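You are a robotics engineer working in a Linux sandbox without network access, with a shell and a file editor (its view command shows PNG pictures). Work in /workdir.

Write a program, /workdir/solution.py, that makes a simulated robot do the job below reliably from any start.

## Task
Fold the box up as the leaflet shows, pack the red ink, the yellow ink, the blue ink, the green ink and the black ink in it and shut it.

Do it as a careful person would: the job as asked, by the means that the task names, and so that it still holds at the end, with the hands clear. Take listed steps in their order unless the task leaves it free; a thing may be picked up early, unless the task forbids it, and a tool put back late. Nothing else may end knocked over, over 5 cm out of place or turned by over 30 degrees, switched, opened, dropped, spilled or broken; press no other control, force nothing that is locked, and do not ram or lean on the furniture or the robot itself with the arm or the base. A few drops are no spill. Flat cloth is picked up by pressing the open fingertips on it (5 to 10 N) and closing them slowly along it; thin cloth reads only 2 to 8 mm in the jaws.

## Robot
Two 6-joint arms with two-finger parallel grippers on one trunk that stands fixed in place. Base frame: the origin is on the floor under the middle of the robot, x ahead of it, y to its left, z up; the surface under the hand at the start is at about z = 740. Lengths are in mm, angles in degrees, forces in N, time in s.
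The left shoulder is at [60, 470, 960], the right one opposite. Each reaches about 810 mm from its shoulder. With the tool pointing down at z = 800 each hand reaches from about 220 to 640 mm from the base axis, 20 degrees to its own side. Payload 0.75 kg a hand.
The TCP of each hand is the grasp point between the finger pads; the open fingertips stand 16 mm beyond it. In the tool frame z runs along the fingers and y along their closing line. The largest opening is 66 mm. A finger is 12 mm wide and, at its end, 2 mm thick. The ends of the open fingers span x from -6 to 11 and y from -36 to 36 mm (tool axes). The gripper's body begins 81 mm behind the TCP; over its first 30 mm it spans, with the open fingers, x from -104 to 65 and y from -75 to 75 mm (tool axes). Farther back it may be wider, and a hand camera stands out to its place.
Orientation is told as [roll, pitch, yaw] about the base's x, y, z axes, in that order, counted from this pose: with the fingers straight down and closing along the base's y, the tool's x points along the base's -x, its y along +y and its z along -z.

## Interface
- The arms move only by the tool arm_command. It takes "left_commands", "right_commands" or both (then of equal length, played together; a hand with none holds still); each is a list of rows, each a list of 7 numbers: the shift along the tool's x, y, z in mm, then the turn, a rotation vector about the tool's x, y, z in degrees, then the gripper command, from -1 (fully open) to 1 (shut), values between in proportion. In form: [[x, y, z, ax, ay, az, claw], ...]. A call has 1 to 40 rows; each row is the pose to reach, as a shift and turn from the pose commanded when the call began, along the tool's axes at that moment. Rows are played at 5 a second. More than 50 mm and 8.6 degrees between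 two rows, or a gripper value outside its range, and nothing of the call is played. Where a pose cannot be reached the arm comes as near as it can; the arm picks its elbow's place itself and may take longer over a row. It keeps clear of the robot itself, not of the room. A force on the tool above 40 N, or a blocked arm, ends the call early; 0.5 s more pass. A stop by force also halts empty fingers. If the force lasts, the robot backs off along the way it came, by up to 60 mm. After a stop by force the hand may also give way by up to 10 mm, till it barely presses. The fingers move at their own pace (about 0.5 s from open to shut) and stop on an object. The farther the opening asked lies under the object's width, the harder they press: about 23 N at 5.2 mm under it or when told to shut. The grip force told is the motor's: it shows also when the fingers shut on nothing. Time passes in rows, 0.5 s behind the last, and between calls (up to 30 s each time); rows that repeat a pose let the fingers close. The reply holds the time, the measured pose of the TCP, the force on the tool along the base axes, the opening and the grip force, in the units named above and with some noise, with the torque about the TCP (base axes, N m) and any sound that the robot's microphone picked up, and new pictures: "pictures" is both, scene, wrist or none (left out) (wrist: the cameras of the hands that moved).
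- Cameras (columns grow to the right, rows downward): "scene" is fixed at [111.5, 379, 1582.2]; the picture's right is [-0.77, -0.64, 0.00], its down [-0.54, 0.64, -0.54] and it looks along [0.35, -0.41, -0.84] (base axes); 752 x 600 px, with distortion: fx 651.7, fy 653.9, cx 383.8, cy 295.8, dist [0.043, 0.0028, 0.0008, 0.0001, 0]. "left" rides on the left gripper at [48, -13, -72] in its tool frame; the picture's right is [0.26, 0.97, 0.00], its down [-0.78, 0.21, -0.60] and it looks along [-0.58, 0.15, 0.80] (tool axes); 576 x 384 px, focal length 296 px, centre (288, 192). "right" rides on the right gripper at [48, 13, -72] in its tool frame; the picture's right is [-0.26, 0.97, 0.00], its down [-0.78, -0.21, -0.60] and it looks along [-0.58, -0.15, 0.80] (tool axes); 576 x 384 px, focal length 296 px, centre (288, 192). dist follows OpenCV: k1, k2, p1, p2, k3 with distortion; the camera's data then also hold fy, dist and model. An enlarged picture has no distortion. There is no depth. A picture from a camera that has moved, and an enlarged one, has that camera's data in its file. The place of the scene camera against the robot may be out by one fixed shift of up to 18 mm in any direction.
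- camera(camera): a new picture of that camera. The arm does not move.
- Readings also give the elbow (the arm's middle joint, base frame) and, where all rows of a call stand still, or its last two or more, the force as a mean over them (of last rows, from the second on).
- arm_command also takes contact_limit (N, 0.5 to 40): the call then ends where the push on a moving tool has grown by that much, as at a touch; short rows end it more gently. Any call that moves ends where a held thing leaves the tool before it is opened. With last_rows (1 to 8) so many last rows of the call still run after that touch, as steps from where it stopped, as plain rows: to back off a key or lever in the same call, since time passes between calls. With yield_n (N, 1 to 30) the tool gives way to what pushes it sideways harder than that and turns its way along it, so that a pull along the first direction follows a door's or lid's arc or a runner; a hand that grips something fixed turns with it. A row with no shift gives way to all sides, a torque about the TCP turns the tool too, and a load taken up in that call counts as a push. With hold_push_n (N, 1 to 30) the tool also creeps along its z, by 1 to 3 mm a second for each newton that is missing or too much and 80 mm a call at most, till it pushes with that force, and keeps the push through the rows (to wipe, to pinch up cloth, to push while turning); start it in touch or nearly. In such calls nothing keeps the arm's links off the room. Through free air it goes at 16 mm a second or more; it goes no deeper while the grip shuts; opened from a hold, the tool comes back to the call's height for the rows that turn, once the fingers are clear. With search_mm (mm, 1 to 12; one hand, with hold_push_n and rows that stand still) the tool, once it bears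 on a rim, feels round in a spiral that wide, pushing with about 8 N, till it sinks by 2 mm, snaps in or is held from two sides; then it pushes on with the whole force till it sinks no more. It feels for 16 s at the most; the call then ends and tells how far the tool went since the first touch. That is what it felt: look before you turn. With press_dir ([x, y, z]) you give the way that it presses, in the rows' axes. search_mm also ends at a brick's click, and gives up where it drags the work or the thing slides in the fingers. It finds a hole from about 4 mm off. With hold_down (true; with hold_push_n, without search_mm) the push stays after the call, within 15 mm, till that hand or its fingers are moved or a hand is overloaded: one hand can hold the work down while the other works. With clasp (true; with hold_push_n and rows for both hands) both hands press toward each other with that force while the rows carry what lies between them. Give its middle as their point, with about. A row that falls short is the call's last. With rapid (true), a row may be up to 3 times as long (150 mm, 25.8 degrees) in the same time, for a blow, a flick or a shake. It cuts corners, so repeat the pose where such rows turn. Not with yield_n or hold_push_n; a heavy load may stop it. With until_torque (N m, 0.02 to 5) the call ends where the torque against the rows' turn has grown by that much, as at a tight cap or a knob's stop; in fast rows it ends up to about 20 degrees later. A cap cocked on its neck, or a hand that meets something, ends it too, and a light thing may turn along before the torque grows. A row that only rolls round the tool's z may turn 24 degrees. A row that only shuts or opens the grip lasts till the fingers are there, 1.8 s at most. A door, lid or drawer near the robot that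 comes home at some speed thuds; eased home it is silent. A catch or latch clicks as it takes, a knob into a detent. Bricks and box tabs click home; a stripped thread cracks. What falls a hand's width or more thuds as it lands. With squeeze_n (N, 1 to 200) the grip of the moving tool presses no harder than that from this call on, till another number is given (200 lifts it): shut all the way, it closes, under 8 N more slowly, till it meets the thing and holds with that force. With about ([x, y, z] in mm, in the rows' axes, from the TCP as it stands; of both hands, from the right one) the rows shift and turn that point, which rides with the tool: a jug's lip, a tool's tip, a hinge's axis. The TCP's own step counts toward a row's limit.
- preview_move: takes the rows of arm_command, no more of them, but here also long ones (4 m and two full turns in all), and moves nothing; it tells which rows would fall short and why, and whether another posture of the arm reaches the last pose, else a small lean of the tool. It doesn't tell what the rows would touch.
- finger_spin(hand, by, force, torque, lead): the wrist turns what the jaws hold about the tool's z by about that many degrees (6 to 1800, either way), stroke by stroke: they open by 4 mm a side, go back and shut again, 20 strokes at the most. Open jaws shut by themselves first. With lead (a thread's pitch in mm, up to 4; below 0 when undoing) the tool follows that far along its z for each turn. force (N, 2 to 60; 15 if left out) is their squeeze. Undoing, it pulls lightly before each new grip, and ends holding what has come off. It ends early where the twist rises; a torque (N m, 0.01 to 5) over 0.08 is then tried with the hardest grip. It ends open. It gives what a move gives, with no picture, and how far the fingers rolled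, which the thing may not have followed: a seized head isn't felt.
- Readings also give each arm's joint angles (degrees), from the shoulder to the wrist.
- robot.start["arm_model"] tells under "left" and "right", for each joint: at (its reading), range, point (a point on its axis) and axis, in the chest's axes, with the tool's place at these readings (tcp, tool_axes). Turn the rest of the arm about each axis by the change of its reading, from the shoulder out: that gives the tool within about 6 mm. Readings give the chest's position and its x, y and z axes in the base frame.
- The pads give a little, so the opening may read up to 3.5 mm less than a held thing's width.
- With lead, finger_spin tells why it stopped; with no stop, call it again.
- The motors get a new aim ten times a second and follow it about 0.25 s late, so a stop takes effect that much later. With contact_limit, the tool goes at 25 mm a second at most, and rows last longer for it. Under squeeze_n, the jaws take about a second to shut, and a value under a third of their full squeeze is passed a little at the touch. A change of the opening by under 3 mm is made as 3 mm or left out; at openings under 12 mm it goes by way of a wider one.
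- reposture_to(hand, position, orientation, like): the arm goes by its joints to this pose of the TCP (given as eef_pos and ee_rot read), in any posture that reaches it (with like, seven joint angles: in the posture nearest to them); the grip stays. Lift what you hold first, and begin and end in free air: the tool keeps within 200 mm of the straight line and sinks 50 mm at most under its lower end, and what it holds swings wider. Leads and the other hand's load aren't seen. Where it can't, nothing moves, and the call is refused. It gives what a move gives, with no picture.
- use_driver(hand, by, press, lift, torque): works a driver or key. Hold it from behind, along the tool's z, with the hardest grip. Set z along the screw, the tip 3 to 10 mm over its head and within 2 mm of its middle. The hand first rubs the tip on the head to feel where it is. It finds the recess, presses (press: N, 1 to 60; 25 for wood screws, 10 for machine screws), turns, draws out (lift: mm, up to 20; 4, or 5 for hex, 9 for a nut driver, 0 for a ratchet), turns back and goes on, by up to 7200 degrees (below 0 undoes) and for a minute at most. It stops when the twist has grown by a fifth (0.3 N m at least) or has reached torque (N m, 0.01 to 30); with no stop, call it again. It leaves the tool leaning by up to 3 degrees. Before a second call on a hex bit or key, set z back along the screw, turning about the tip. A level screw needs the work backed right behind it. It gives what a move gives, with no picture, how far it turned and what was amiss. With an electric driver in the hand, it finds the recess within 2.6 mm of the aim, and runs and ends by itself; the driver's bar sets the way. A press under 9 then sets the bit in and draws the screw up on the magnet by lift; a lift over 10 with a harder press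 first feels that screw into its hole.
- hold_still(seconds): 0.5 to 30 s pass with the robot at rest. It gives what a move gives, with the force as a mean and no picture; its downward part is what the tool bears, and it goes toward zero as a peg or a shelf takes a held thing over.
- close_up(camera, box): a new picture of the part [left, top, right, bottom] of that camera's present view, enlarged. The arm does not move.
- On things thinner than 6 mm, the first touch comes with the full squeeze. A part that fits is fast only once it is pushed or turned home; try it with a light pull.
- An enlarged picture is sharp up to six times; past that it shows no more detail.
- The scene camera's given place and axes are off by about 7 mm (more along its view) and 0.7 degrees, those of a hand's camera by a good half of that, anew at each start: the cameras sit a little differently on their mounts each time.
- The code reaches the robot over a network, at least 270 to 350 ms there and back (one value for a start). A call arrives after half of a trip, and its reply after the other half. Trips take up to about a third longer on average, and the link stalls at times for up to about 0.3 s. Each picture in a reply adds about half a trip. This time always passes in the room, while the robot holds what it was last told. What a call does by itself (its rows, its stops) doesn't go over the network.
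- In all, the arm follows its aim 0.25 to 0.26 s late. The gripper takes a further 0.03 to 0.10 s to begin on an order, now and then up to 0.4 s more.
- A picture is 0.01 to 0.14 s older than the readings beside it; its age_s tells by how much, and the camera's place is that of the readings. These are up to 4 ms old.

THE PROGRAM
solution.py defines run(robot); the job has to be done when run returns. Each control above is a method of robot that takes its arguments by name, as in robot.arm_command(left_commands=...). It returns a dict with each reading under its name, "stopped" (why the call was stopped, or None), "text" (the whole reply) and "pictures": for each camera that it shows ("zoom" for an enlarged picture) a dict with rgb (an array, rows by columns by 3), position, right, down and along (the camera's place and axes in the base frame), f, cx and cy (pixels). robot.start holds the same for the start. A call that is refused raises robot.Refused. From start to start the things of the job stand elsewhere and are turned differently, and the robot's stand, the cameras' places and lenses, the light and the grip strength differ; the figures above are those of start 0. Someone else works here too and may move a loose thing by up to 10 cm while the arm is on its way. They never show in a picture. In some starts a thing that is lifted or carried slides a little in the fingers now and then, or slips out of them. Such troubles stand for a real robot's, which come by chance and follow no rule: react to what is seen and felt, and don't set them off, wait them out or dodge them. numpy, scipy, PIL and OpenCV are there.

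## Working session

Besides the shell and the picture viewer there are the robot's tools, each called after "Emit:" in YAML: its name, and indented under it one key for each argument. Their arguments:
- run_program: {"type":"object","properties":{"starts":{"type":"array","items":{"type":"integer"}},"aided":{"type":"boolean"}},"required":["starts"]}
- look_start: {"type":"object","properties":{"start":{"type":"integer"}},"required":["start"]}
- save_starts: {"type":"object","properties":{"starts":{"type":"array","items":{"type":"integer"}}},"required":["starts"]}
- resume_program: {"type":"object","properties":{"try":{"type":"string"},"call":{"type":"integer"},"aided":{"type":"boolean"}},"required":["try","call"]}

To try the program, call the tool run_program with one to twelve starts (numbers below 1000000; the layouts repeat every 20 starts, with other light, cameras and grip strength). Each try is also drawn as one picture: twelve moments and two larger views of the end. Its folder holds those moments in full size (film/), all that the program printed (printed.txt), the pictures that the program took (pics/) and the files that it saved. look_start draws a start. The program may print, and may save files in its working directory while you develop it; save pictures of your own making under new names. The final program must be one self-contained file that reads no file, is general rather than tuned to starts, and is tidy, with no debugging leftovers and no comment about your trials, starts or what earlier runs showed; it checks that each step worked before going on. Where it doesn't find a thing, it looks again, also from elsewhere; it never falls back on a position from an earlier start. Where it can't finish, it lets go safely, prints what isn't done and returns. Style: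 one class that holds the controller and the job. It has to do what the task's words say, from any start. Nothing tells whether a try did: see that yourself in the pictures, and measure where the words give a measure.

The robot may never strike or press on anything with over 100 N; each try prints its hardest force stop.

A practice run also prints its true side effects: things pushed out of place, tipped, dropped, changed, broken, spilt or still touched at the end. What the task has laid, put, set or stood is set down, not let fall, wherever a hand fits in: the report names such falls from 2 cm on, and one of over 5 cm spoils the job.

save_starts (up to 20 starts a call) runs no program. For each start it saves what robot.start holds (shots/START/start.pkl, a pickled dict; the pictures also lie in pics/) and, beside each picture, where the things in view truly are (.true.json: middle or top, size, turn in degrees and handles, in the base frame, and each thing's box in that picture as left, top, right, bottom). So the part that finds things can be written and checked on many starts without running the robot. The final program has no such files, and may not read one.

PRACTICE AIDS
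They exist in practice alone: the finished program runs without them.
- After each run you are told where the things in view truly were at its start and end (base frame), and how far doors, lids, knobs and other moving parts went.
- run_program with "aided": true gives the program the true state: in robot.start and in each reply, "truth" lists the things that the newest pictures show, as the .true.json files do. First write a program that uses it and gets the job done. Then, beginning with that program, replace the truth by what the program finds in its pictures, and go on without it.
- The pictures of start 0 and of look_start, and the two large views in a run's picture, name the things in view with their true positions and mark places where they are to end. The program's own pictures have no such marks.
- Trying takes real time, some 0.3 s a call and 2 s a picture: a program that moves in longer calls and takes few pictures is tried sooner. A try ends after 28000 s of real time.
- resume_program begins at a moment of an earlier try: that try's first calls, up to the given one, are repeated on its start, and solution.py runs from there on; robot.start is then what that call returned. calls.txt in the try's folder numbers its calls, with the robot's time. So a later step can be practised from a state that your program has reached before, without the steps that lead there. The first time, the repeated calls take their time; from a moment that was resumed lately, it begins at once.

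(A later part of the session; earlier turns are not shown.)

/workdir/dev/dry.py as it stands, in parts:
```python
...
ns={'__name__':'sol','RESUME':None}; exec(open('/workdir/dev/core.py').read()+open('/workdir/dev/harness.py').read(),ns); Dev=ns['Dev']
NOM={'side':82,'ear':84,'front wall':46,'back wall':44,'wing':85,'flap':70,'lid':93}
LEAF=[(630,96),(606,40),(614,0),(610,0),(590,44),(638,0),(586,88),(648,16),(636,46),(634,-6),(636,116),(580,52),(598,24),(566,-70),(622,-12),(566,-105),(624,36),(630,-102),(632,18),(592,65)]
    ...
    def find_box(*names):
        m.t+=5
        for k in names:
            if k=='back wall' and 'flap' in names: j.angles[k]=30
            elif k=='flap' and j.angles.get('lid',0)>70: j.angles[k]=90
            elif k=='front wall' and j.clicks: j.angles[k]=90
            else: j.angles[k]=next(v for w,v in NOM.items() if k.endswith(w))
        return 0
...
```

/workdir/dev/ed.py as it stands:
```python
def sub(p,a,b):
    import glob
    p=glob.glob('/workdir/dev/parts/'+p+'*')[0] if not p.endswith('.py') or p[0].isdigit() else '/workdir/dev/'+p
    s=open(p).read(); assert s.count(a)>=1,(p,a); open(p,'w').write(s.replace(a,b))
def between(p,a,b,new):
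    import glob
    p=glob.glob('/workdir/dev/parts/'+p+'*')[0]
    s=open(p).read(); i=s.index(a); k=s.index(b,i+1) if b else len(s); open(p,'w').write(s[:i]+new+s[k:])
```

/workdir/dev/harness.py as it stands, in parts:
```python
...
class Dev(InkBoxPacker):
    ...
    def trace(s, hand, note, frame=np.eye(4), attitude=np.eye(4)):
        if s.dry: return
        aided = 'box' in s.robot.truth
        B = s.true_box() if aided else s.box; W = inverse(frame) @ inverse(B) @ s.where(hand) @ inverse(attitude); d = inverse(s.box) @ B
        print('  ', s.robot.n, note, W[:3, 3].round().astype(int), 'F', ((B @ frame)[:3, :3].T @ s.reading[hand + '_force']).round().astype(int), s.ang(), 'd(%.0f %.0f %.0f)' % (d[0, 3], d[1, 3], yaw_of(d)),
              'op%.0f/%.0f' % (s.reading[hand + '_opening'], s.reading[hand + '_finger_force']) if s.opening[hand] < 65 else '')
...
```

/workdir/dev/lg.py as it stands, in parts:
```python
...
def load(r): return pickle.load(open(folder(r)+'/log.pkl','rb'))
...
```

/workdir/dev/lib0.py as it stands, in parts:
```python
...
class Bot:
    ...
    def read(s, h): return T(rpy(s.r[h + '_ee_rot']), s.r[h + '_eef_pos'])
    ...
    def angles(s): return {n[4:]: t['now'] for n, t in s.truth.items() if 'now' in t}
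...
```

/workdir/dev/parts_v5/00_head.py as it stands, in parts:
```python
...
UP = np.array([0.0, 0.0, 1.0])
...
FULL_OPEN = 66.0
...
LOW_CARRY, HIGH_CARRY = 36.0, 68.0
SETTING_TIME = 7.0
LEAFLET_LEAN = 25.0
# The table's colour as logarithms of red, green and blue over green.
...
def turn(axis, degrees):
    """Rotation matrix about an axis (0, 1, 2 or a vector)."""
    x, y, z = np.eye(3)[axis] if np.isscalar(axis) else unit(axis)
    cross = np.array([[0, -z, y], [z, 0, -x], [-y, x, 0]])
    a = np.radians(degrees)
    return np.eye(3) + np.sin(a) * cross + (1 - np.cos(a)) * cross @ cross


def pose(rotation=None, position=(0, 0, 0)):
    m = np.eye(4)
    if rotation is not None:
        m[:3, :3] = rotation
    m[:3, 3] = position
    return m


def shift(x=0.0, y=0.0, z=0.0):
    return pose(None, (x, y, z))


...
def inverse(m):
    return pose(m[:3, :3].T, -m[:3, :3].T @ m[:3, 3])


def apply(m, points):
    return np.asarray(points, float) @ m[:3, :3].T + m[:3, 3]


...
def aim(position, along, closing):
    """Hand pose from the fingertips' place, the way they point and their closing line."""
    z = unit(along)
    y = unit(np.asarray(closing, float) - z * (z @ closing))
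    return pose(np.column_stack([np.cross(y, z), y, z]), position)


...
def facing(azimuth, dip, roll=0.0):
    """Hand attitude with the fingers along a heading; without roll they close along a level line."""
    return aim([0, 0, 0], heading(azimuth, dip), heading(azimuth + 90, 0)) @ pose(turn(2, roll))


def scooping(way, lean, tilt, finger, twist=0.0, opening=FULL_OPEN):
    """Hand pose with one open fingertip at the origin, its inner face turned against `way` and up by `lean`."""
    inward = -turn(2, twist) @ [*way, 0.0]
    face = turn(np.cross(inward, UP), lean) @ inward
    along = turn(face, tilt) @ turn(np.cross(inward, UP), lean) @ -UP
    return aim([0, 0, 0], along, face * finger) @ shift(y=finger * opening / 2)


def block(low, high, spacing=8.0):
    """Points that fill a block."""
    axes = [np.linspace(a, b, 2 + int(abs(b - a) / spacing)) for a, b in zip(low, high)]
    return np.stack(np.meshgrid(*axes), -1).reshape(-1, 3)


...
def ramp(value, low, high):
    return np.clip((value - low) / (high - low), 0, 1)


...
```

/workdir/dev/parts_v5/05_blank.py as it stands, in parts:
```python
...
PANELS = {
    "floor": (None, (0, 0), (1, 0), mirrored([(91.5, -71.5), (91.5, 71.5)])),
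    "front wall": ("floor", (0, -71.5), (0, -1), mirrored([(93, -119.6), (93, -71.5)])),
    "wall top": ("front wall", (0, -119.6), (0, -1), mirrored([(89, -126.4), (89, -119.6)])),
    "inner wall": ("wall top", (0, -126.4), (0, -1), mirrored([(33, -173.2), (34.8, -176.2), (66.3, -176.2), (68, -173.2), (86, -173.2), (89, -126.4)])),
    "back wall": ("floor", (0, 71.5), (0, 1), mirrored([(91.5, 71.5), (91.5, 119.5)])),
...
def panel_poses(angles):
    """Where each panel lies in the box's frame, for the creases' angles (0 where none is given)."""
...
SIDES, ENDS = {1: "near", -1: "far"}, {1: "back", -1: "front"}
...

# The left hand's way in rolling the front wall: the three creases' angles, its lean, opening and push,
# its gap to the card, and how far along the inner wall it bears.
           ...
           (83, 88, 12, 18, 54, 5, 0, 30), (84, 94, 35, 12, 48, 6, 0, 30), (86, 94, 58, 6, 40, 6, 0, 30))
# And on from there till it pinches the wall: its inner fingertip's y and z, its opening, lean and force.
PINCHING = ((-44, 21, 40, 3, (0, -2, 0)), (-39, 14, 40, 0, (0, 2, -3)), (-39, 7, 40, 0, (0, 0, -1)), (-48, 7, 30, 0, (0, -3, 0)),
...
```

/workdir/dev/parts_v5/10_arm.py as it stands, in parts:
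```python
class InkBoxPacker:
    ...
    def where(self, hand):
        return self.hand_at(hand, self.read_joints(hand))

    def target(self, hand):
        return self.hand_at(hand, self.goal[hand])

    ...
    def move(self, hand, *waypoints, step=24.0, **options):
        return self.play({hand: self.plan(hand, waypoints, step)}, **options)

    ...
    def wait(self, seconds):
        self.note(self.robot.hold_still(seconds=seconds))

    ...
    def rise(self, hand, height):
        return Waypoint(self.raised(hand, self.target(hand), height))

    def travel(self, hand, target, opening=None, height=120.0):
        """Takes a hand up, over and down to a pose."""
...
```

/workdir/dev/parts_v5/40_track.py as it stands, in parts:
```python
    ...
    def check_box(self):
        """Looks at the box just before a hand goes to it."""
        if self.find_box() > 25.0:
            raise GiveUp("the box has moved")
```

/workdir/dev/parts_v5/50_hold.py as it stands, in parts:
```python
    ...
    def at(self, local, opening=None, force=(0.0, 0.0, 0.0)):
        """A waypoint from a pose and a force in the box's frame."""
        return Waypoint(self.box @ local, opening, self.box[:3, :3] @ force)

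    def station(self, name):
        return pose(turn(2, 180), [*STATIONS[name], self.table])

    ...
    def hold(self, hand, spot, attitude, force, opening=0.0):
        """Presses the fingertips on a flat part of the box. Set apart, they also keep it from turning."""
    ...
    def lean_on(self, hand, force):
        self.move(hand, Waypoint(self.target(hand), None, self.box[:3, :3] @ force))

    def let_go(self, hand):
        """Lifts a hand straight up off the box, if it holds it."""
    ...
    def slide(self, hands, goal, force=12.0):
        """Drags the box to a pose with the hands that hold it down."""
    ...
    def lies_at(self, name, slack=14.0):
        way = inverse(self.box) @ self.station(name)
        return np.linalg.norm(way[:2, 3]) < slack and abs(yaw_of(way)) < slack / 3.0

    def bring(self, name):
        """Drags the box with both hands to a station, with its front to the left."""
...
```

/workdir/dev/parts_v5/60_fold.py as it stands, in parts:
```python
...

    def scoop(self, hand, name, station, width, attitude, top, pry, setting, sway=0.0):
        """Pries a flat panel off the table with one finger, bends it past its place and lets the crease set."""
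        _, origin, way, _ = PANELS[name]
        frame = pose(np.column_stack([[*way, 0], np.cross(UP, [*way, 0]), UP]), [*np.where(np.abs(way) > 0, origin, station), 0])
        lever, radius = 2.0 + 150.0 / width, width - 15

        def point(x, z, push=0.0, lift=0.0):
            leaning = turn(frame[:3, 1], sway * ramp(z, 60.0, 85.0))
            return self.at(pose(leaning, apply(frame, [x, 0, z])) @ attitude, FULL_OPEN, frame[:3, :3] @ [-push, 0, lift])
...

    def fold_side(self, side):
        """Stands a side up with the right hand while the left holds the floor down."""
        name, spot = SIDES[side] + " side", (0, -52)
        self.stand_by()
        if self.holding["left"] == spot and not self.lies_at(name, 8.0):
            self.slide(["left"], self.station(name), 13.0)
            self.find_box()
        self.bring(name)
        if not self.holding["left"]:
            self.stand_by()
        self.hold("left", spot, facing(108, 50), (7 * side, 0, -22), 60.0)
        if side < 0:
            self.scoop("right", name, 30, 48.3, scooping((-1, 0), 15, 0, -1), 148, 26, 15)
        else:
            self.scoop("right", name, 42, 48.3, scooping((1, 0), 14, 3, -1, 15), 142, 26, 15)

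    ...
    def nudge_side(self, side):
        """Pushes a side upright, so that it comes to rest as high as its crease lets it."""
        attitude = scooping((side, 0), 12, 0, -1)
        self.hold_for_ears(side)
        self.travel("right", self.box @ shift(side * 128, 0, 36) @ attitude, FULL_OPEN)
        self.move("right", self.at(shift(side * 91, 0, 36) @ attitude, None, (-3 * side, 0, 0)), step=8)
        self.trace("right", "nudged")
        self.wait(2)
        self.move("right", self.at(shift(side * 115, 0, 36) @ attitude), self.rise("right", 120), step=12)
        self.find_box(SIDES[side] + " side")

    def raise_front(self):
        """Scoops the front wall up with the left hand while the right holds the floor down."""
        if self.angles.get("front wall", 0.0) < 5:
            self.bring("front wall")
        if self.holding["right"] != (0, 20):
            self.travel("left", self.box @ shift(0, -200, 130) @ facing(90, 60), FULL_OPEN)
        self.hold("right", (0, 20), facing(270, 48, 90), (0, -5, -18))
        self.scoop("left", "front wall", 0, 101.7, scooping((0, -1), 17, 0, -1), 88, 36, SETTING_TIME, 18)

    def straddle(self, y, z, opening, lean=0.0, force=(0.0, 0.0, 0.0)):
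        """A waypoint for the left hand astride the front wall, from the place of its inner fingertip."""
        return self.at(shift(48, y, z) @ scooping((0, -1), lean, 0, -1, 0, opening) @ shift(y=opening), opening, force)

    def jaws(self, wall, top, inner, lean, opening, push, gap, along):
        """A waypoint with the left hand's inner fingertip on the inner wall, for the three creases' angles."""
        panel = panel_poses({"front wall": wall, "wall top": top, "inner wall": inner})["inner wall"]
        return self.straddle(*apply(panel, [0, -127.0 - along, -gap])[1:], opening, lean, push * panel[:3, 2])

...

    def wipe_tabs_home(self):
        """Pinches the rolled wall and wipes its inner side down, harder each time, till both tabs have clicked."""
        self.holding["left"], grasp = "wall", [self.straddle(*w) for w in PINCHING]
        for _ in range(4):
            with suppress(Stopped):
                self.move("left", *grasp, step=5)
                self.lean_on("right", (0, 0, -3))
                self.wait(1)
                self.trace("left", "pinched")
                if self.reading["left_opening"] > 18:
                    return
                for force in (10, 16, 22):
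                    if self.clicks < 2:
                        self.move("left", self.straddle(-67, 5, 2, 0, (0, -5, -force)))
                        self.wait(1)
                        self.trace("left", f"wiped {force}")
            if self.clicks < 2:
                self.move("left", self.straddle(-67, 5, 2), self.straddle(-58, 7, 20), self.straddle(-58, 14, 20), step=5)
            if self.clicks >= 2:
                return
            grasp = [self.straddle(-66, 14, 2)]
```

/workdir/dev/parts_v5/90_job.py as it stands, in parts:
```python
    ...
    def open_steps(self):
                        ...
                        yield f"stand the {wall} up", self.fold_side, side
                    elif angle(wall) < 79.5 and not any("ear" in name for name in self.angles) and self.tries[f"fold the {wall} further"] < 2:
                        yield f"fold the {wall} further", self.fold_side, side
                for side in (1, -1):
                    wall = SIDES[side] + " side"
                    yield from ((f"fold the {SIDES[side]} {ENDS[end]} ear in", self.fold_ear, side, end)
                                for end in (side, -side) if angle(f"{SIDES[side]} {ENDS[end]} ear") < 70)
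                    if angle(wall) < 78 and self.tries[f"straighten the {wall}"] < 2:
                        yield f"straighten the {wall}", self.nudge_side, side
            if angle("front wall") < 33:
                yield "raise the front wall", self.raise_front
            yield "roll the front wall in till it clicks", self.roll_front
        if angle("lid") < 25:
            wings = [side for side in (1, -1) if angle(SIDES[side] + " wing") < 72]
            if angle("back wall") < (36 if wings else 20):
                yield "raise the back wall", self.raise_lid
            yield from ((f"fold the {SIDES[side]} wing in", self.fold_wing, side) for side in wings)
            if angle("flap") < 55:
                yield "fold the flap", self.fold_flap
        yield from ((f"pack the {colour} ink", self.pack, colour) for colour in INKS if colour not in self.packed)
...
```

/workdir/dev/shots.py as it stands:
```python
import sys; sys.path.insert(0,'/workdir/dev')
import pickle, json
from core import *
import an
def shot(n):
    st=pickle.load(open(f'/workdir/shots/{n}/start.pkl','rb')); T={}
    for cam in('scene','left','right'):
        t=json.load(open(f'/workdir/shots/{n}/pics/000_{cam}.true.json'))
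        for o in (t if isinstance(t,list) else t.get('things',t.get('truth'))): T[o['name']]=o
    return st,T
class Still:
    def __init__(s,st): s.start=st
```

```bash
cd /workdir/dev; cat > e1.py <<'EOF'
from ed import *
between('00','def scooping(','def block(','''def scooping(way, lean, tilt=0.0, twist=0.0, opening=FULL_OPEN):
    """Hand pose with one open fingertip at the origin, its inner face turned against `way` and up by `lean`."""
    inward = -turn(2, twist) @ [*way, 0.0]
    face = turn(np.cross(inward, UP), lean) @ inward
    along = turn(face, tilt) @ turn(np.cross(inward, UP), lean) @ -UP
    return aim([0, 0, 0], along, -face) @ shift(y=-opening / 2)


''')
sub('00','SETTING_TIME = 7.0\n','# How long a bent crease is held (s), and how far a flat panel is pried up before a finger goes under it (degrees).\nSETTING_TIME, PRY = 7.0, 26.0\n')
between('60','    def scoop(','    def fold_side(','''    def scoop(self, hand, name, station, width, top, setting, stance, last=None):
        """Pries a flat panel off the table with one finger, bends it past its place and lets the crease set.

        The stance is the finger's lean, tilt and twist and the opening; it changes to `last` on the way over the crease."""
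        _, origin, way, _ = PANELS[name]
        frame = pose(np.column_stack([[*way, 0], np.cross(UP, [*way, 0]), UP]), [*np.where(np.abs(way) > 0, origin, station), 0])
        attitude, lever, radius = scooping(way, *stance), 2.0 + 150.0 / width, width - 15
        overhang = 25.0 * any(PANELS[child][0] == name and self.angles.get(child, 0.0) > 15 for child in ROLL)

        def point(x, z, push=0.0, lift=0.0):
            now = stance + ramp(x, 0.8 * radius, 0.0) * np.subtract(last or stance, stance)
            return self.at(shift(*apply(frame, [x, 0, z])) @ scooping(way, *now), now[3], frame[:3, :3] @ [-push, 0, lift])

        def arc(distance, angle, inward=0.0, onward=0.0):
            c, s = np.cos(np.radians(angle)), np.sin(np.radians(angle))
            return point(distance * c, low + distance * s, inward * c + onward * s, onward * c - inward * s)

        self.travel(hand, point(width + overhang + 14, 50).pose, stance[3])
        self.check_box()
        self.move(hand, point(width + overhang + 9, 8), point(width + 9, 0, lift=-2), step=9)
        low = (inverse(self.box) @ self.where(hand) @ inverse(attitude))[2, 3]
        self.trace(hand, "down", frame, attitude)
        if self.angles.get(name, 0.0) < 12:
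            self.move(hand, point(width + 9, low, 2, -3), point(width - 1, low, 4, -3), point(width - 1, low, 13, -3), step=3)
            self.trace(hand, "in", frame, attitude)
            self.move(hand, *[arc(width - 1, a, 13, min(lever, 0.5 * a)) for a in np.linspace(0, PRY, 11)], step=6)
            self.trace(hand, "pried", frame, attitude)
            self.wait(1.5)
            self.move(hand, arc(width, PRY - 2), arc(width + 10, PRY - 6), point(width + 8, 8), point(width + 8, low + 1), step=9)
            self.trace(hand, "popped", frame, attitude)
        self.move(hand, point(width - 4, low + 1, 1), point(width - 5, low + 1, 4), step=5)
        self.trace(hand, "under", frame, attitude)
        self.move(hand, *[arc(np.interp(a, [0, 50], [width - 6, radius]), a, np.interp(a, [30, 70, 105, 130], [5, 0, 0, 4]),
                              lever * np.interp(a, [70, 130], [1, 1.6])) for a in np.linspace(7, top, int(top / 7))], step=12)
        self.trace(hand, "top", frame, attitude)
        self.wait(setting)
        self.move(hand, *[arc(radius, a) for a in np.linspace(top, min(top, 90), 5)], point(0.8 * radius, radius + 4), point(0.9 * radius, radius + 37), step=14)
        self.move(hand, self.rise(hand, 130))
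        self.find_box(name)

''')
sub('60','self.scoop("right", name, 30, 48.3, scooping((-1, 0), 15, 0, -1), 148, 26, 15)','self.scoop("right", name, 30, 48.3, 148, 15, (15, 0, 0, FULL_OPEN))')
sub('60','self.scoop("right", name, 42, 48.3, scooping((1, 0), 14, 3, -1, 15), 142, 26, 15)','self.scoop("right", name, 42, 48.3, 142, 15, (14, 3, 15, FULL_OPEN))')
sub('60','scooping((side, 0), 12, 0, -1)','scooping((side, 0), 12)')
sub('60','scooping((0, -1), lean, 0, -1, 0, opening)','scooping((0, -1), lean, opening=opening)')
sub('60','name, spot = SIDES[side] + " side", (0, -52)','name, spot = SIDES[side] + " side", (-4, -52)')
sub('60','(7 * side, 0, -22), 60.0)','(7 * side, 0, -22), 48.0)')
between('60','    def raise_front(','    def straddle(','''    def crease_wall_top(self):
        """Bends the front wall's outer half up with the left hand while the right holds its root flat, so that it will roll at its top."""
        if self.holding["right"] != (0, -98):
            self.bring("front wall")
            self.travel("left", self.box @ shift(0, -240, 130) @ facing(90, 60), FULL_OPEN)
        self.hold("right", (0, -98), facing(270, 46, 90), (0, -5, -20))
        self.scoop("left", "wall top", 0, 53.6, 118, SETTING_TIME, (17, 0, 0, 40), (40, 0, 0, 20))

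    def raise_front(self):
        """Scoops the front wall up with the left hand while the right holds the floor down."""
        if self.angles.get("front wall", 0.0) < 5 and not self.lies_at("front wall", 30.0):
            self.bring("front wall")
        if self.holding["left"] or self.target("left")[2, 3] < self.table + 100:
            self.travel("left", self.box @ shift(0, -200, 130) @ facing(90, 60), FULL_OPEN)
        self.hold("right", (0, 20), facing(270, 48, 90), (0, -5, -18))
        self.scoop("left", "front wall", 0, 51.0, 82, SETTING_TIME, (17, 0, 0, FULL_OPEN))

''')
between('60','    def jaws(','    def wipe_tabs_home(','''    def jaws(self, wall, top, inner, lean, opening, push=0.0, gap=0.0):
        """A waypoint with the left hand's inner fingertip on the inner wall, for the three creases' angles."""
        panel = panel_poses(dict(zip(ROLL, (wall, top, inner))))["inner wall"]
        return self.straddle(*apply(panel, [0, -157.0, -gap])[1:], opening, lean, push * panel[:3, 2])

    def roll_front(self):
        """Rolls the front wall over the ears between the left hand's fingers and wipes it down till its tabs click."""
        if self.holding["right"] != (0, 20):
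            self.travel("left", self.box @ shift(0, -200, 150) @ facing(90, 60), FULL_OPEN)
        self.hold("right", (0, 20), facing(270, 48, 90), (0, 0, -12))
        if not self.lies_at("roll"):
            self.slide(["right"], self.station("roll"))
        self.lean_on("right", (0, -4, -18))
        wall, top, inner = [self.angles.get(name, 0.0) for name in ROLL]
        way = [w for w in ROLLING if sum(w[:3]) > wall + top + inner + 8 or w[0] > 82]
        first = (wall, top, inner, *way[0][3:5], 0, 10)
        self.travel("left", shift(y=15, z=25) @ self.jaws(*first).pose, first[4], 140)
        self.check_box()
        self.move("left", self.jaws(*first), *[self.jaws(*w) for w in way], step=6)
        self.trace("left", "rolled")
        attitude, self.holding["right"] = facing(275, 48, 90), (0, 62)
        self.move("right", self.target("right"), *[self.at(shift(0, y, z) @ attitude) for y, z in ((40, 15), (62, 12), (62, 5))],
                  self.at(shift(0, 62, 5) @ attitude, None, (0, 0, -9)), step=10)
        self.wipe_tabs_home()
        self.let_go("left")
        self.let_go("right")
        self.find_box(*ROLL[:1 if self.clicks else 3])
        if self.angles["front wall"] < 80:
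            self.clicks, self.set_creases = 0, set()

''')
between('05',"# The left hand's way in rolling","# And on from there",'''# The left hand's way in rolling the front wall: these creases' angles, its lean, opening and push, and its gap to the card.
ROLL = ("front wall", "wall top", "inner wall")
ROLLING = ((50, 45, 10, 30, 36, 0, 4), (60, 55, 13, 28, 40, 1, 3), (72, 64, 15, 26, 44, 2, 2), (80, 74, 16, 22, 50, 4, 1),
           (83, 88, 16, 18, 54, 5), (84, 94, 35, 12, 48, 6), (86, 94, 58, 6, 40, 6))
''')
sub('90','''                        yield f"straighten the {wall}", self.nudge_side, side
''','''                        yield f"straighten the {wall}", self.nudge_side, side
                if angle("wall top") < 35:
                    yield "crease the front wall's top", self.crease_wall_top
''')
sub('dry.py',"NOM={'side':82,","NOM={'wall top':62,'side':82,")
EOF
python e1.py; python build.py; python dry.py [4] u=raise\ the\ back
```

```text
# 4 time 685 ['Trying to raise the front wall: the left hand cannot reach [ 345. -119.  776.]'] []
    fold the near front ear in hands=16[56,-92,23]
    crease the front wall's top hands=6[0,-94,41]
    raise the front wall hands=8[0,-98,120]
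```

```bash
cd /workdir/dev; cat > e1.py <<'EOF'
from ed import *
between('60','    def crease_wall_top(','    def straddle(','''    def hold_for_front(self, spot, force):
        """Holds the box down with the right hand, with the left waiting in front of it."""
        if self.holding["right"] != spot:
            self.travel("left", self.box @ shift(0, -210, 130) @ facing(90, 60, -90), FULL_OPEN)
        self.hold("right", spot, facing(270, 47, 90), force)

    def crease_wall_top(self):
        """Bends the front wall's outer half up while its root is held flat, so that it will roll at its top."""
        self.bring("front wall")
        self.hold_for_front((0, -98), (0, -5, -20))
        self.scoop("left", "wall top", 35, 53.6, 118, SETTING_TIME, (17, 0, 0, 40), (40, 0, 0, 20))

    def raise_front(self):
        """Scoops the front wall up with the left hand's shut fingers."""
        self.hold_for_front((0, 20), (0, -5, -18))
        self.scoop("left", "front wall", 0, 53.0, 82, SETTING_TIME, (38, 0, 0, 0))

''')
sub('60','''        if self.holding["right"] != (0, 20):
            self.travel("left", self.box @ shift(0, -200, 150) @ facing(90, 60), FULL_OPEN)
        self.hold("right", (0, 20), facing(270, 48, 90), (0, 0, -12))
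''','''        self.hold_for_front((0, 20), (0, 0, -12))
''')
EOF
python e1.py; python build.py; python dry.py [4] u=raise\ the\ back; grep -n -A12 "def in_the_way" parts/*; python - <<'EOF'
from core import *
print(scooping((0,-1),17).round(2)); print(facing(90,60,-90).round(2)); print(facing(90,60,90).round(2))
EOF
```

```text
# 4 time 750 [] []
    fold the near front ear in hands=16[56,-92,23]
    crease the front wall's top hands=10[35,-94,41]
parts/70_pack.py:126:    def in_the_way(self, colour):
parts/70_pack.py-127-        """Whether a pot stands where the box is to be folded."""
parts/70_pack.py-128-        row, column = np.clip((self.inks[colour] - TABLE_MAP[0, 0])[:2] / MAP_STEP, 0, np.array(self.bare.shape) - 1).astype(int)
parts/70_pack.py-129-        return self.room_map()[row, column] < 0
parts/70_pack.py-130-
parts/70_pack.py-131-    def put_aside(self, colour):
parts/70_pack.py-132-        """Moves a pot to a bare place on the table, out of the way."""
parts/70_pack.py-133-        free = (cv2.distanceTransform(self.bare, cv2.DIST_L2, 5) * MAP_STEP > POT_RADIUS + 9) & (self.room_map() > 6)
parts/70_pack.py-134-        places = TABLE_MAP[free & (TABLE_MAP[..., 0] > 240) & (TABLE_MAP[..., 0] < 590) & (TABLE_MAP[..., 1] > 0)] + self.table * UP
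parts/70_pack.py-135-        spacing = cKDTree([spot for other, spot in self.inks.items() if other != colour]).query(places)[0]
parts/70_pack.py-136-        cost = np.linalg.norm(places - self.inks[colour], axis=1) + 0.3 * np.abs(places[:, 1] - 110) + 8.0 * np.maximum(72 - spacing, 0)
parts/70_pack.py-137-        cost[spacing < 50] = np.inf
parts/70_pack.py-138-        while np.isfinite(cost).any():
[[ 1.    0.    0.    0.  ]
 [ 0.   -0.96  0.29 31.56]
 [ 0.   -0.29 -0.96  9.65]
 [ 0.    0.    0.    1.  ]]
[[ 1.   -0.    0.    0.  ]
 [-0.   -0.87  0.5   0.  ]
 [-0.   -0.5  -0.87  0.  ]
 [ 0.    0.    0.    1.  ]]
[[-1.   -0.    0.    0.  ]
 [ 0.    0.87  0.5   0.  ]
 [-0.    0.5  -0.87  0.  ]
 [ 0.    0.    0.    1.  ]]
```

```bash
cd /workdir/dev; cat > e1.py <<'EOF'
from ed import *
between('60','    def hold_for_front(','    def straddle(','''    def hold_for_front(self, spot, station, slack):
        """Holds the box down at a station with the right hand, with the left waiting in front of it."""
        if self.holding["right"] != spot:
            self.travel("left", self.box @ shift(0, -210, 140) @ facing(90, 60), FULL_OPEN)
        self.hold("right", spot, facing(270, 47, 90), (0, 0, -12))
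        if not self.lies_at(station, slack):
            self.slide(["right"], self.station(station))
        self.lean_on("right", (0, -5, -19))

    def crease_wall_top(self):
        """Bends the front wall's outer half up while its root is held flat, so that it will roll at its top."""
        self.bring("front wall")
        self.hold_for_front((0, -98), "front wall", 30.0)
        self.scoop("left", "wall top", 40, 53.6, 118, SETTING_TIME, (17, 0, 0, 40), (40, 0, 0, 20))

    def raise_front(self):
        """Scoops the front wall up with the left hand's shut fingers."""
        self.hold_for_front((0, 20), "front wall", 30.0)
        self.scoop("left", "front wall", 0, 53.0, 82, SETTING_TIME, (38, 0, 0, 0))

''')
between('60','        self.hold_for_front((0, 20), (0, 0, -12))','        wall, top, inner = [','''        self.hold_for_front((0, 20), "roll", 14.0)
''')
EOF
python e1.py; python build.py; python dry.py [4] u=raise\ the\ back; echo 'STOP="raise the back"; MAXTR=1' > x1.py; python build.py x1.py 53_24 286
```

```text
# 4 time 757 [] []
    fold the near front ear in hands=16[56,-92,23]
    crease the front wall's top hands=13[40,-94,41]
resume 053_start24 call 286
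```

Emit:
resume_program:
  try: "053_start24"
  call: 286
  aided: true

```text
start 24: the program ran to its end; ended at 1247 s after 384 calls; force stops 1, the hardest at 40 N; side effects: none; picture: runs/054_start24/film.png
truly, at the start (base frame, mm): box middle [429.0, -182.0, 741.0], turned 179.0 degrees; red ink middle [392.0, 164.0, 750.0], turned 130.0 degrees; box inside top [429.0, -184.0, 743.0], turned 179.0 degrees; yellow ink middle [282.0, 188.0, 750.0], turned 66.0 degrees; blue ink middle [524.0, 110.0, 750.0], turned -58.0 degrees; green ink middle [303.0, 55.0, 750.0], turned 103.0 degrees; black ink middle [390.0, 72.0, 750.0], turned -116.0 degrees; box right side middle [314.0, -181.0, 741.0], turned to 0.0 degrees (shut 90.0, open 0.0); box right front ear middle [315.0, -83.0, 741.0], turned to -0.0 degrees (shut 90.0, open 0.0); box right back ear middle [313.0, -276.0, 741.0], turned to 0.0 degrees (shut 90.0, open 0.0); box front wall middle [430.0, -86.0, 741.0], turned to -0.0 degrees (shut 90.0, open 0.0); box wall top middle [431.0, -59.0, 741.0], turned to -0.0 degrees (shut 90.0, open 0.0); box back wall middle [428.0, -278.0, 741.0], turned to -0.0 degrees (shut 90.0, open 0.0); box inner wall middle [431.0, -32.0, 741.0], turned to 0.0 degrees (shut 90.0, open 0.0); box right lid wing middle [322.0, -370.0, 741.0], turned to 0.0 degrees (shut 90.0, open 0.0); box lid middle [427.0, -368.0, 741.0], turned to -0.0 degrees (shut 90.0, open 0.0)
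truly, at the end (base frame, mm): box middle [341.0, -117.0, 742.0], turned -175.0 degrees; red ink middle [392.0, 164.0, 750.0], turned 130.0 degrees; box inside top [341.0, -118.0, 743.0], turned -175.0 degrees; yellow ink middle [282.0, 188.0, 750.0], turned 66.0 degrees; blue ink middle [524.0, 110.0, 750.0], turned -58.0 degrees; green ink middle [303.0, 55.0, 750.0], turned 103.0 degrees; black ink middle [390.0, 72.0, 750.0], turned -116.0 degrees; box lid flap middle [365.0, -388.0, 742.0], turned to 0.4 degrees (shut 90.0, open 0.0); box lid middle [357.0, -302.0, 742.0], turned to 0.0 degrees (shut 90.0, open 0.0); box right lid wing middle [253.0, -314.0, 742.0], turned to 0.4 degrees (shut 90.0, open 0.0); box left lid wing middle [462.0, -296.0, 742.0], turned to 0.5 degrees (shut 90.0, open 0.0); box right back ear middle [279.0, -194.0, 769.0], turned to 82.2 degrees (shut 90.0, open 0.0); box back wall middle [349.0, -212.0, 742.0], turned to -0.0 degrees (shut 90.0, open 0.0); box left back ear middle [415.0, -181.0, 769.0], turned to 83.7 degrees (shut 90.0, open 0.0); box right side middle [246.0, -125.0, 765.0], turned to 81.9 degrees (shut 90.0, open 0.0); box left side middle [435.0, -108.0, 765.0], turned to 81.9 degrees (shut 90.0, open 0.0)
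truly, parts that move: box right side turns from 90 (shut) to 0 (open) degrees: 0 at the start, 0 to 137.2 on the way, 81.9 at the end; box right front ear turns from 90 (shut) to 0 (open) degrees: -0 at the start, -5.6 to 140.6 on the way, 82.7 at the end; box right back ear turns from 90 (shut) to 0 (open) degrees: 0 at the start, -5.6 to 141.3 on the way, 82.2 at the end; box front wall turns from 90 (shut) to 0 (open) degrees: -0 at the start, -3.4 to 90.4 on the way, 51.5 at the end; box wall top turns from 90 (shut) to 0 (open) degrees: -0 at the start, -5.3 to 10.4 on the way, -0.6 at the end; box back wall turns from 90 (shut) to 0 (open) degrees: -0 at the start, -1 to 0.3 on the way, -0 at the end; box inner wall turns from 90 (shut) to 0 (open) degrees: 0 at the start, -0.4 to 139.1 on the way, 82.3 at the end; box right lid wing turns from 90 (shut) to 0 (open) degrees: 0 at the start, 0 to 0.6 on the way, 0.4 at the end
e(1 2 1) wt+76 iw-81 | 
   516 rolled [ 51 -62  34] F [ 5 -4 13] ns=90 nfe=89 fw=80 wt=5 iw=120 fs=90 d(-1 -2 -1) op41/3
   520 pinched [ 50 -56   9] F [-4  8 -5] ns=87 wt=0 ffe=89 d(-1 -4 -1) op39/31
   530 VISION q0.88 (340 -118 181) fw:45 wt:82 iw:0 e(1 -1 1) fw-6 wt+82 iw-81 | ns=82 nfe=83 fw=52 iw=81 fs=82
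== 530 t1004 roll the front wall in till it clicks
   537 VISION q0.94 (341 -119 181)  e(0 -0 1) wt+80 iw-81 | ffe=83
   547 VISION q0.94 (340 -103 181)  e(1 2 -0) wt+78 iw-81 | 
   548 rolled [ 51 -62  33] F [ 6 -5 13] ns=90 nfe=89 fw=81 wt=5 iw=121 fs=90 d(-1 -2 -1) op40/3
   552 pinched [ 50 -56  10] F [-4 10 -7] wt=1 ffe=89 d(-1 -5 -1) op38/31
   562 VISION q0.86 (340 -117 182) fw:45 wt:83 iw:0 e(1 -2 0) fw-6 wt+82 iw-81 | ns=82 nfe=83 fw=52 iw=81 fs=82
== 562 t1058 roll the front wall in till it clicks
   569 VISION q0.92 (341 -119 182)  e(0 -0 -0) wt+80 iw-81 | ffe=83
   579 VISION q0.93 (340 -104 182)  e(1 2 0) wt+77 iw-81 | 
   580 rolled [ 50 -64  30] F [ 5 -5 10] ns=90 nfe=89 fw=84 wt=6 iw=125 fs=90 d(-1 -2 -0) op41/3
   584 pinched [ 50 -55   9] F [-7 16 -4] wt=1 iw=122 ffe=89 d(-0 -6 -1) op39/31
   594 VISION q0.87 (339 -117 183) fw:45 wt:83 iw:0 e(2 -2 0) fw-6 wt+82 iw-82 | ns=82 nfe=83 fw=52 iw=82 fs=82
== 594 t1113 roll the front wall in till it clicks
   601 VISION q0.92 (340 -118 183)  e(1 -0 0) wt+81 iw-82 | ffe=83
   611 VISION q0.94 (339 -104 184)  e(1 1 1) wt+79 iw-82 | 
   612 rolled [ 50 -63  31] F [ 5 -6 12] ns=90 nfe=89 fw=83 wt=6 iw=124 fs=90 d(-0 -2 -1) op41/3
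   616 pinched [ 51 -56   9] F [-3 11 -5] ns=87 wt=1 iw=120 ffe=90 d(-0 -4 -2) op39/31
   626 VISION q0.89 (339 -117 184) fw:45 wt:83 iw:0 e(1 -2 0) fw-7 wt+83 iw-82 | ns=82 nfe=83 fw=52 iw=82 fs=82
== 626 t1168 roll the front wall in till it clicks
   633 VISION q0.93 (340 -118 184)  e(-0 -0 0) wt+81 iw-82 | ffe=83
   643 VISION q0.94 (339 -104 184)  e(1 1 0) wt+80 iw-82 | 
   644 rolled [ 50 -62  35] F [ 5 -6 14] ns=90 nfe=89 fw=80 wt=5 iw=120 fs=90 d(-1 -1 -0) op41/3
   648 pinched [ 50 -56  10] F [ 0  2 -5] ns=86 wt=-1 ffe=89 d(0 -4 -0) op39/32
   658 VISION q0.88 (338 -116 185) fw:45 wt:82 iw:0 e(2 -2 0) fw-7 wt+83 iw-82 | ns=82 nfe=83 fw=52 iw=82 fs=82
Stopped: could not roll the front wall in till it clicks. Not done: roll the front wall in till it clicks; raise the back wall; fold the near wing in; fold the far wing in; fold the flap; pack the red ink; pack the yellow ink; pack the blue ink; pack the green ink; pack the black ink; shut the lid.
END t1247 670
```

```bash
cd /workdir/dev; /workdir/pr 54_24 | head -50 | cut -c1-200
```

```text
== 286 t562 crease the front wall's top
   295 see q0.98 (360 -205 181)  e(1 -0 1)  | ns=82 nfe=82 nbe=83 fbe=85 fs=82 ffe=83
   303 see q0.96 (360 -204 180)  e(1 -1 0)  | 
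   316 see q0.99 (348 -189 180)  e(1 0 0)  | 
   323 see q0.99 (349 -190 180)  e(0 1 0)  | 
   332 see q0.99 (349 -188 180)  e(0 -0 0)  | 
   333 down [63  2  0] F [ 3  1 12]  d(-0 0 -0) op40/3
   334 in [55  2  1] F [21  5  2]  d(-0 0 -0) op42/6
   335 pried [52  3 17] F [16  4 -4] wt=10 iw=10 d(-1 0 -0) op42/7
   337 popped [60  2  2] F [-2 -2  4] wt=0 iw=-0 d(-1 0 -0) op40/0
   338 under [55  2  1] F [19  6 10]  d(-1 0 -0) op41/6
   339 top [ 9 12 21] F [11  5  4] iw=34 d(-19 12 6) op21/0
   345 VISION q0.84 (367 -198 187) wt:32 e(1 -0 1) wt+31 iw-34 | 
== 345 t669 crease the front wall's top
   354 VISION q0.97 (364 -195 188)  e(0 0 1) wt+29 iw-34 | 
   362 VISION q0.93 (363 -194 188)  e(1 -1 1) wt+32 | fw=-3 wt=-5 iw=8 tilt 1
   375 VISION q0.98 (347 -185 181)  e(1 -0 1) wt+17 iw-18 | wt=-2 iw=18
   382 VISION q0.99 (348 -186 181)  e(0 0 1) wt+15 iw-18 | 
   391 VISION q0.99 (347 -186 181)  e(1 -0 1) wt+15 iw-18 | fw=0
   392 down [63  2  1] F [ 6  1 11]  d(-1 0 -1) op40/2
   393 under [48  4  3] F [10  4  4] iw=21 d(-1 0 -1) op40/0
   394 top [-8  4 26] F [9 2 8] wt=10 iw=120 d(-1 0 -1) op21/0
   400 VISION q0.92 (347 -185 181) wt:67 e(1 -1 1) wt+65 iw-72 | wt=2 iw=72
== 400 t765 raise the front wall
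   409 VISION q0.92 (348 -186 181)  e(0 1 1) wt+64 iw-72 | 
   418 VISION q0.94 (348 -184 181)  e(1 -0 1) wt+64 iw-72 | 
   419 down [66 -1  0] F [16  8 12]  d(-1 0 -1) op0/26
   420 in [57 -1  0] F [23  3  5]  d(-1 0 -1) op0/26
   421 pried [54  0 15] F [18  2 -4] fw=16 d(-2 0 -1) op0/26
   423 popped [63  4  1] F [7 4 5] fw=5 d(-2 1 -1) op0/26
   424 under [56  3  0] F [31 15 15]  d(-2 1 -1) op0/26
   ! 425 ['stopped in row 8 (left hand): the force on the tool passed its limit at 40 N (the readings are from after the ']
Trying to raise the front wall: stopped in row 8 (left hand): the force on the tool passed its limit at 40 N (the readings are from after the stop); the commanded pose is now the measured one
== 425 t810 find the box again
   443 VISION q0.93 (353 -203 178) wt:75 ns:82 nfe:84 nbe:79 fs:83 ffe:83 fbe:81 e(1 -2 1) wt+74 iw-72 | fw=8
   445 inks yellow[278 188]e3 blue[520 111]e4 green[300  54]e2
== 445 t846 raise the front wall
   452 VISION q0.93 (354 -204 178)  e(0 -0 1) wt+73 iw-72 | 
   461 VISION q0.94 (354 -204 178)  e(0 -1 1) wt+73 iw-72 | 
   462 down [65  0  1] F [15  9 11]  d(-0 -0 -1) op0/26
   463 in [54  2  1] F [23  9  5]  d(-0 -0 -1) op0/26
   464 pried [46  2 22] F [ 4 -3 -7] fw=32 d(-0 1 -1) op0/26
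   466 popped [62  3  1] F [6 5 5] fw=16 d(-0 1 -1) op0/26
   467 under [52  3  0] F [22 13 10]  d(-0 1 -1) op0/26
   468 top [ 5  2 40] F [16  9  3] nfe=89 fw=87 ffe=89 d(-1 1 -1) op0/26
   474 VISION q0.98 (352 -206 178) fw:43 e(3 1 1) fw-8 wt+73 iw-72 | nfe=83 fw=50 ffe=83
== 474 t906 roll the front wall in till it clicks
   483 VISION q0.92 (343 -101 178)  e(1 0 -0) wt+74 iw-72 | fw=46
   484 rolled [ 50 -70  21] F [ 6 -8  5] ns=90 nfe=90 fw=90 wt=10 iw=139 fs=90 d(-1 -1 0) op41/2
   488 pinched [ 47 -56   7] F [-6 11 -5] ns=85 wt=4 iw=128 d(-1 -8 0) op36/32
```

```bash
cd /workdir/runs; ls -l --time-style=full-iso 054_start24 | awk '{print $7,$9}' | sort | head -30; ls -l --time-style=full-iso 054_start24/pics | awk '{print $7,$9}' | sort | sed -n '2p;20p;60p;$p'; nproc; uptime
```

```text
 
00:00:00.000000000 calls.txt
00:00:00.000000000 film.png
14:55:08.592648233 solution.py
15:17:50.885497974 ck_286.pkl
15:22:06.474844439 ck_345.pkl
15:25:34.517551139 ck_400.pkl
15:27:13.494141489 ck_425.pkl
15:28:27.432046932 ck_445.pkl
15:31:51.210097756 ck_474.pkl
15:35:51.818279135 ck_498.pkl
15:41:24.470655227 ck_530.pkl
15:46:32.485424238 ck_562.pkl
15:51:51.986414894 ck_594.pkl
15:54:52.143279837 ck_626.pkl
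16:00:38.475828973 pics
16:02:47.023297194 log.pkl
16:02:47.027297194 ck_end.pkl
16:02:47.027297194 printed.txt
16:04:23.227300710 film
00:00:00.000000000 329_zoom.json
00:00:00.000000000 366_left.json
00:00:00.000000000 448_left.json
00:00:00.000000000 715_zoom.png
2
 16:11:34 up 11:42,  0 users,  load average: 0.00, 0.00, 0.00
```

```bash
cd /workdir/runs; for d in 052_* 053_*; do echo -n "$d: "; awk '/== .* raise the front/{f=1} /== .* roll the/{f=0} f&&/ (in|pried) /{sub(/^ +[0-9]+ /,""); gsub(/ d\(.*/,""); printf "%s; ", $0}' $d/printed.txt; echo; done | cut -c1-330
```

```text
052_start1: in [99  3  1] F [11  0  1] ; pried [73 11 58] F [15  8  1] ; 
052_start10: 
052_start14: in [101  -2   2] F [17  4  1] ; pried [75  7 58] F [15  8  1] ; 
052_start15: in [101   1   3] F [25  7  1] ; pried [73  7 63] F [11  7 -1] ; 
052_start16: 
052_start2: in [102   0   1] F [12  2  2] ; pried [76 10 56] F [16  8  0] ; 
052_start3: 
052_start4: in [101   1   2] F [28 10  1] ; pried [74 10 58] F [14  7  2] ; in [102   0   1] F [15  3  2] ; pried [80  1 58] F [19  6  2] fw=24 wt=14 iw=12; in [88  3 27] F [ 5  2 -1] fw=20; pried [70  6 81] F [-14  -7  -2] ; Stopped: could not raise the front wall. Not done: raise the front wall; roll the front wall in till it 
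052_start6: in [101   3   1] F [26 10  0] ; pried [82  3 58] F [21  8  3] iw=13 wt=14 fw=22; 
052_start7: in [99  1  2] F [23  7  0] ; pried [72 11 60] F [10  5  2] ; in [97  5  3] F [13  3  2] ; pried [75  8 59] F [16  7  2] fw=21 wt=23 iw=12; 
052_start8: in [100   0   1] F [25  8  1] ; pried [75 11 57] F [16  9  1] ; in [98  4  1] F [17  6  1] ; pried [78  8 55] F [19  9  1] fw=19 wt=24 iw=13; 
052_start9: in [101   2   1] F [29 10  2] ; pried [75 12 56] F [15  9  1] ; in [99  4  1] F [20  8  2] ; pried [78 10 55] F [17 10  1] fw=21 wt=21 iw=12; 
053_start21: in [101   3   2] F [24  7  1] ; pried [74 11 58] F [15  7  0] ; in [97  7  3] F [13  3  3] ; pried [78 10 57] F [17  9  3] iw=14 fw=19 wt=22; 
053_start23: in [102   0   1] F [23  9  1] ; pried [77  8 57] F [15 10  1] ; 
053_start24: in [101   3   1] F [24  7  2] ; pried [75 10 57] F [15  9  1] ; in [98  5  1] F [19  8  2] ; pried [78  9 55] F [18  8  0] fw=20 wt=21 iw=14; 
053_start25: in [102   0   1] F [14  3  0] ; pried [76 10 57] F [15  8  0] ; in [95  5  3] F [10  3  2] wt=13 iw=7; pried [79  8 56] F [17  8  1] fw=19 wt=23 iw=13; 
053_start27: in [101   0   1] F [11  0  1] ; pried [74 10 62] F [12  7  1] ; 
053_start29: in [101   4   2] F [29 12  3] ; pried [75 13 56] F [14  9  0] ; in [94  7  2] F [7 2 0] wt=11 iw=7; pried [78 10 53] F [17  9  0] fw=18 wt=23 iw=15; 
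053_start30: in [101   0   1] F [18  4  2] ; pried [75  7 57] F [15  8  1] ; 
053_start33: in [100  -4   2] F [20  6  2] ; pried [73  6 63] F [6 3 1] ; in [98  0  4] F [24 10  3] iw=3; pried [75  4 61] F [14  8  1] fw=23 wt=21 iw=12; 
053_start35: in [102   1   2] F [26  9  1] ; pried [74 10 61] F [4 2 1] ; 
053_start36: in [100   3   2] F [24  9  2] ; pried [74 11 59] F [13  7  0] ; 
053_start37: in [102  -2   1] F [12  1  1] ; pried [75  8 57] F [14  7  1] ; 
053_start39:    ! 447 ['stopped in row 4 (right hand): the force on the tool passed its limit at 45 N (the readings are from after the']; Trying to raise the front wall: stopped in row 4 (right hand): the force on the tool passed its limit at 45 N (the readings are from after the stop); the commanded pose is now the measured one
```

```bash
cd /workdir/dev; cat > t1.py <<'EOF'
from lg import *
import re,glob
for r in ['53_21','53_24','53_25','53_29','53_33','53_23','53_27','53_30','53_36','52_7','52_8','52_9','52_2','52_14']:
    L=load(r)[0]; byn={e['n']:e for e in L}
    t=open(glob.glob(f"/workdir/runs/0{r.replace('_','_start')}/printed.txt")[0]).read()
    t=t[t.index('raise the front'):]; t=t[:t.index('roll the')]
    print(r)
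    for m in list(re.finditer(r'(\d+) (in|pried|popped|under|top) (\[.*?\]) F (\[.*?\])',t))[:5]:
        e=byn[int(m[1])]; T={x['name']:x for x in e.get('truth') or []}
        print('  ',m[2],m[3],m[4],[round(T[k]['now']) if k in T else None for k in ('box front wall','box wall top','box inner wall')],T['box']['tilt'] if 'box' in T else None,end='')
    print()
EOF
python t1.py
```

```text
53_21
   in [101   3   2] [24  7  1] [0, 0, 0] 0   pried [74 11 58] [15  7  0] [1, -1, -1] 0   popped [107   2   2] [-2  0  4] [1, -1, -1] 0   under [100   2   1] [21  9  7] [1, -1, -1] 0   top [ 1  7 89] [15  8  1] [0, 8, None] 0
53_24
   in [101   3   1] [24  7  2] [0, 0, 0] 0   pried [75 10 57] [15  9  1] [1, -1, -1] 0   popped [108   2   0] [-2 -1  5] [1, -1, -1] 0   under [101   1   1] [17  6  5] [1, -1, -1] 0   top [ 2  5 87] [16  9  1] [0, 7, None] 0
53_25
   in [102   0   1] [14  3  0] [0, 0, 0] 0   pried [76 10 57] [15  8  0] [1, -1, -1] 0   popped [111   0   3] [-2 -1  3] [1, -1, -1] 0   under [102   0   1] [21  9  5] [1, -1, -1] 0   top [ 3  8 86] [15 10  0] [0, 9, None] 0
53_29
   in [101   4   2] [29 12  3] [1, 0, 0] 0   pried [75 13 56] [14  9  0] [1, -1, -1] 0   popped [109   3   1] [-2 -1  4] [1, -1, -1] 0   under [101   6   0] [24 12  6] [1, -1, -1] 0   top [ 4  5 86] [16  9  0] [0, 8, None] 0
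53_33
   in [100  -4   2] [20  6  2] [0, 0, 0] 0   pried [73  6 63] [6 3 1] [0, 0, 0] 0   popped [108  -1   5] [-3 -2  3] [0, 0, 0] 0   under [101   1   2] [23 11  5] [0, 0, 0] 0   top [ 2  4 88] [15 11  1] [0, 7, None] 0
53_23
   in [102   0   1] [23  9  1] [0, 0, 0] 0   pried [77  8 57] [15 10  1] [1, -1, 0] 0   popped [110  -1   2] [-4 -2  3] [1, -1, 0] 0   under [102   0   1] [22 11  6] [1, -1, -1] 0   top [ 5  1 88] [18 11  1] [80, 14, 7] 0
53_27
   in [101   0   1] [11  0  1] [0, 0, 0] 0   pried [74 10 62] [12  7  1] [0, 0, 0] 0   popped [109   1   2] [-2  0  3] [0, 0, 0] 0   under [100   1   1] [22 11  6] [0, 0, 0] 0   top [ 4  4 90] [15  8  1] [83, 6, 5] 0
53_30
   in [101   0   1] [18  4  2] [0, 0, 0] 0   pried [75  7 57] [15  8  1] [2, -1, -1] 0   popped [108   0   2] [-2 -1  4] [2, -1, -1] 0   under [101   0   1] [20  9  6] [2, -1, -1] 0   top [ 4  2 88] [16  9  2] [80, 12, 8] 0
53_36
   in [100   3   2] [24  9  2] [0, 0, 0] 0   pried [74 11 59] [13  7  0] [1, -1, 0] 0   popped [108   2   2] [-3 -2  3] [1, -1, 0] 0   under [100   2   2] [25 12  8] [1, -1, 0] 0   top [ 3  4 90] [16  9  1] [82, 11, 6] 0
52_7
   in [99  1  2] [23  7  0] [0, 0, 0] 0   pried [72 11 60] [10  5  2] [0, 0, 0] 0   popped [109   0   2] [-3 -2  3] [0, 0, 0] 0   under [100   1   1] [24 10  8] [0, 0, 0] 0   top [ 0  6 90] [14  8  0] [0, 8, None] 0
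52_8
   in [100   0   1] [25  8  1] [0, 0, 0] 0   pried [75 11 57] [16  9  1] [1, -1, -1] 0   popped [109   2   2] [0 0 2] [1, -1, -1] 0   under [101   3   0] [17  6  7] [1, -1, -1] 0   top [ 2  5 86] [17 10  0] [0, 8, None] 0
52_9
   in [101   2   1] [29 10  2] [0, 0, 0] 0   pried [75 12 56] [15  9  1] [0, 0, 0] 0   popped [109   1   2] [-3 -2  2] [0, 0, 0] 0   under [101   2   0] [26 13  8] [0, 0, 0] 0   top [ 3  9 87] [16  9  1] [0, 7, None] 0
52_2
   in [102   0   1] [12  2  2] [0, 0, 0] 0   pried [76 10 56] [16  8  0] [2, -1, -1] 0   popped [108  -1   1] [-3 -2  3] [2, -1, -1] 0   under [100   0   0] [25 11  7] [2, -1, -1] 0   top [ 4  4 88] [16  9  2] [77, 18, 10] 0
52_14
   in [101  -2   2] [17  4  1] [0, 0, 0] 0   pried [75  7 58] [15  8  1] [0, 0, 0] 0   popped [110  -3   1] [-1  0  3] [0, 0, 0] 0   under [101  -2   1] [22 10  7] [0, 0, 0] 0   top [ 6  3 89] [17  9  1] [78, 15, 9] 0
```

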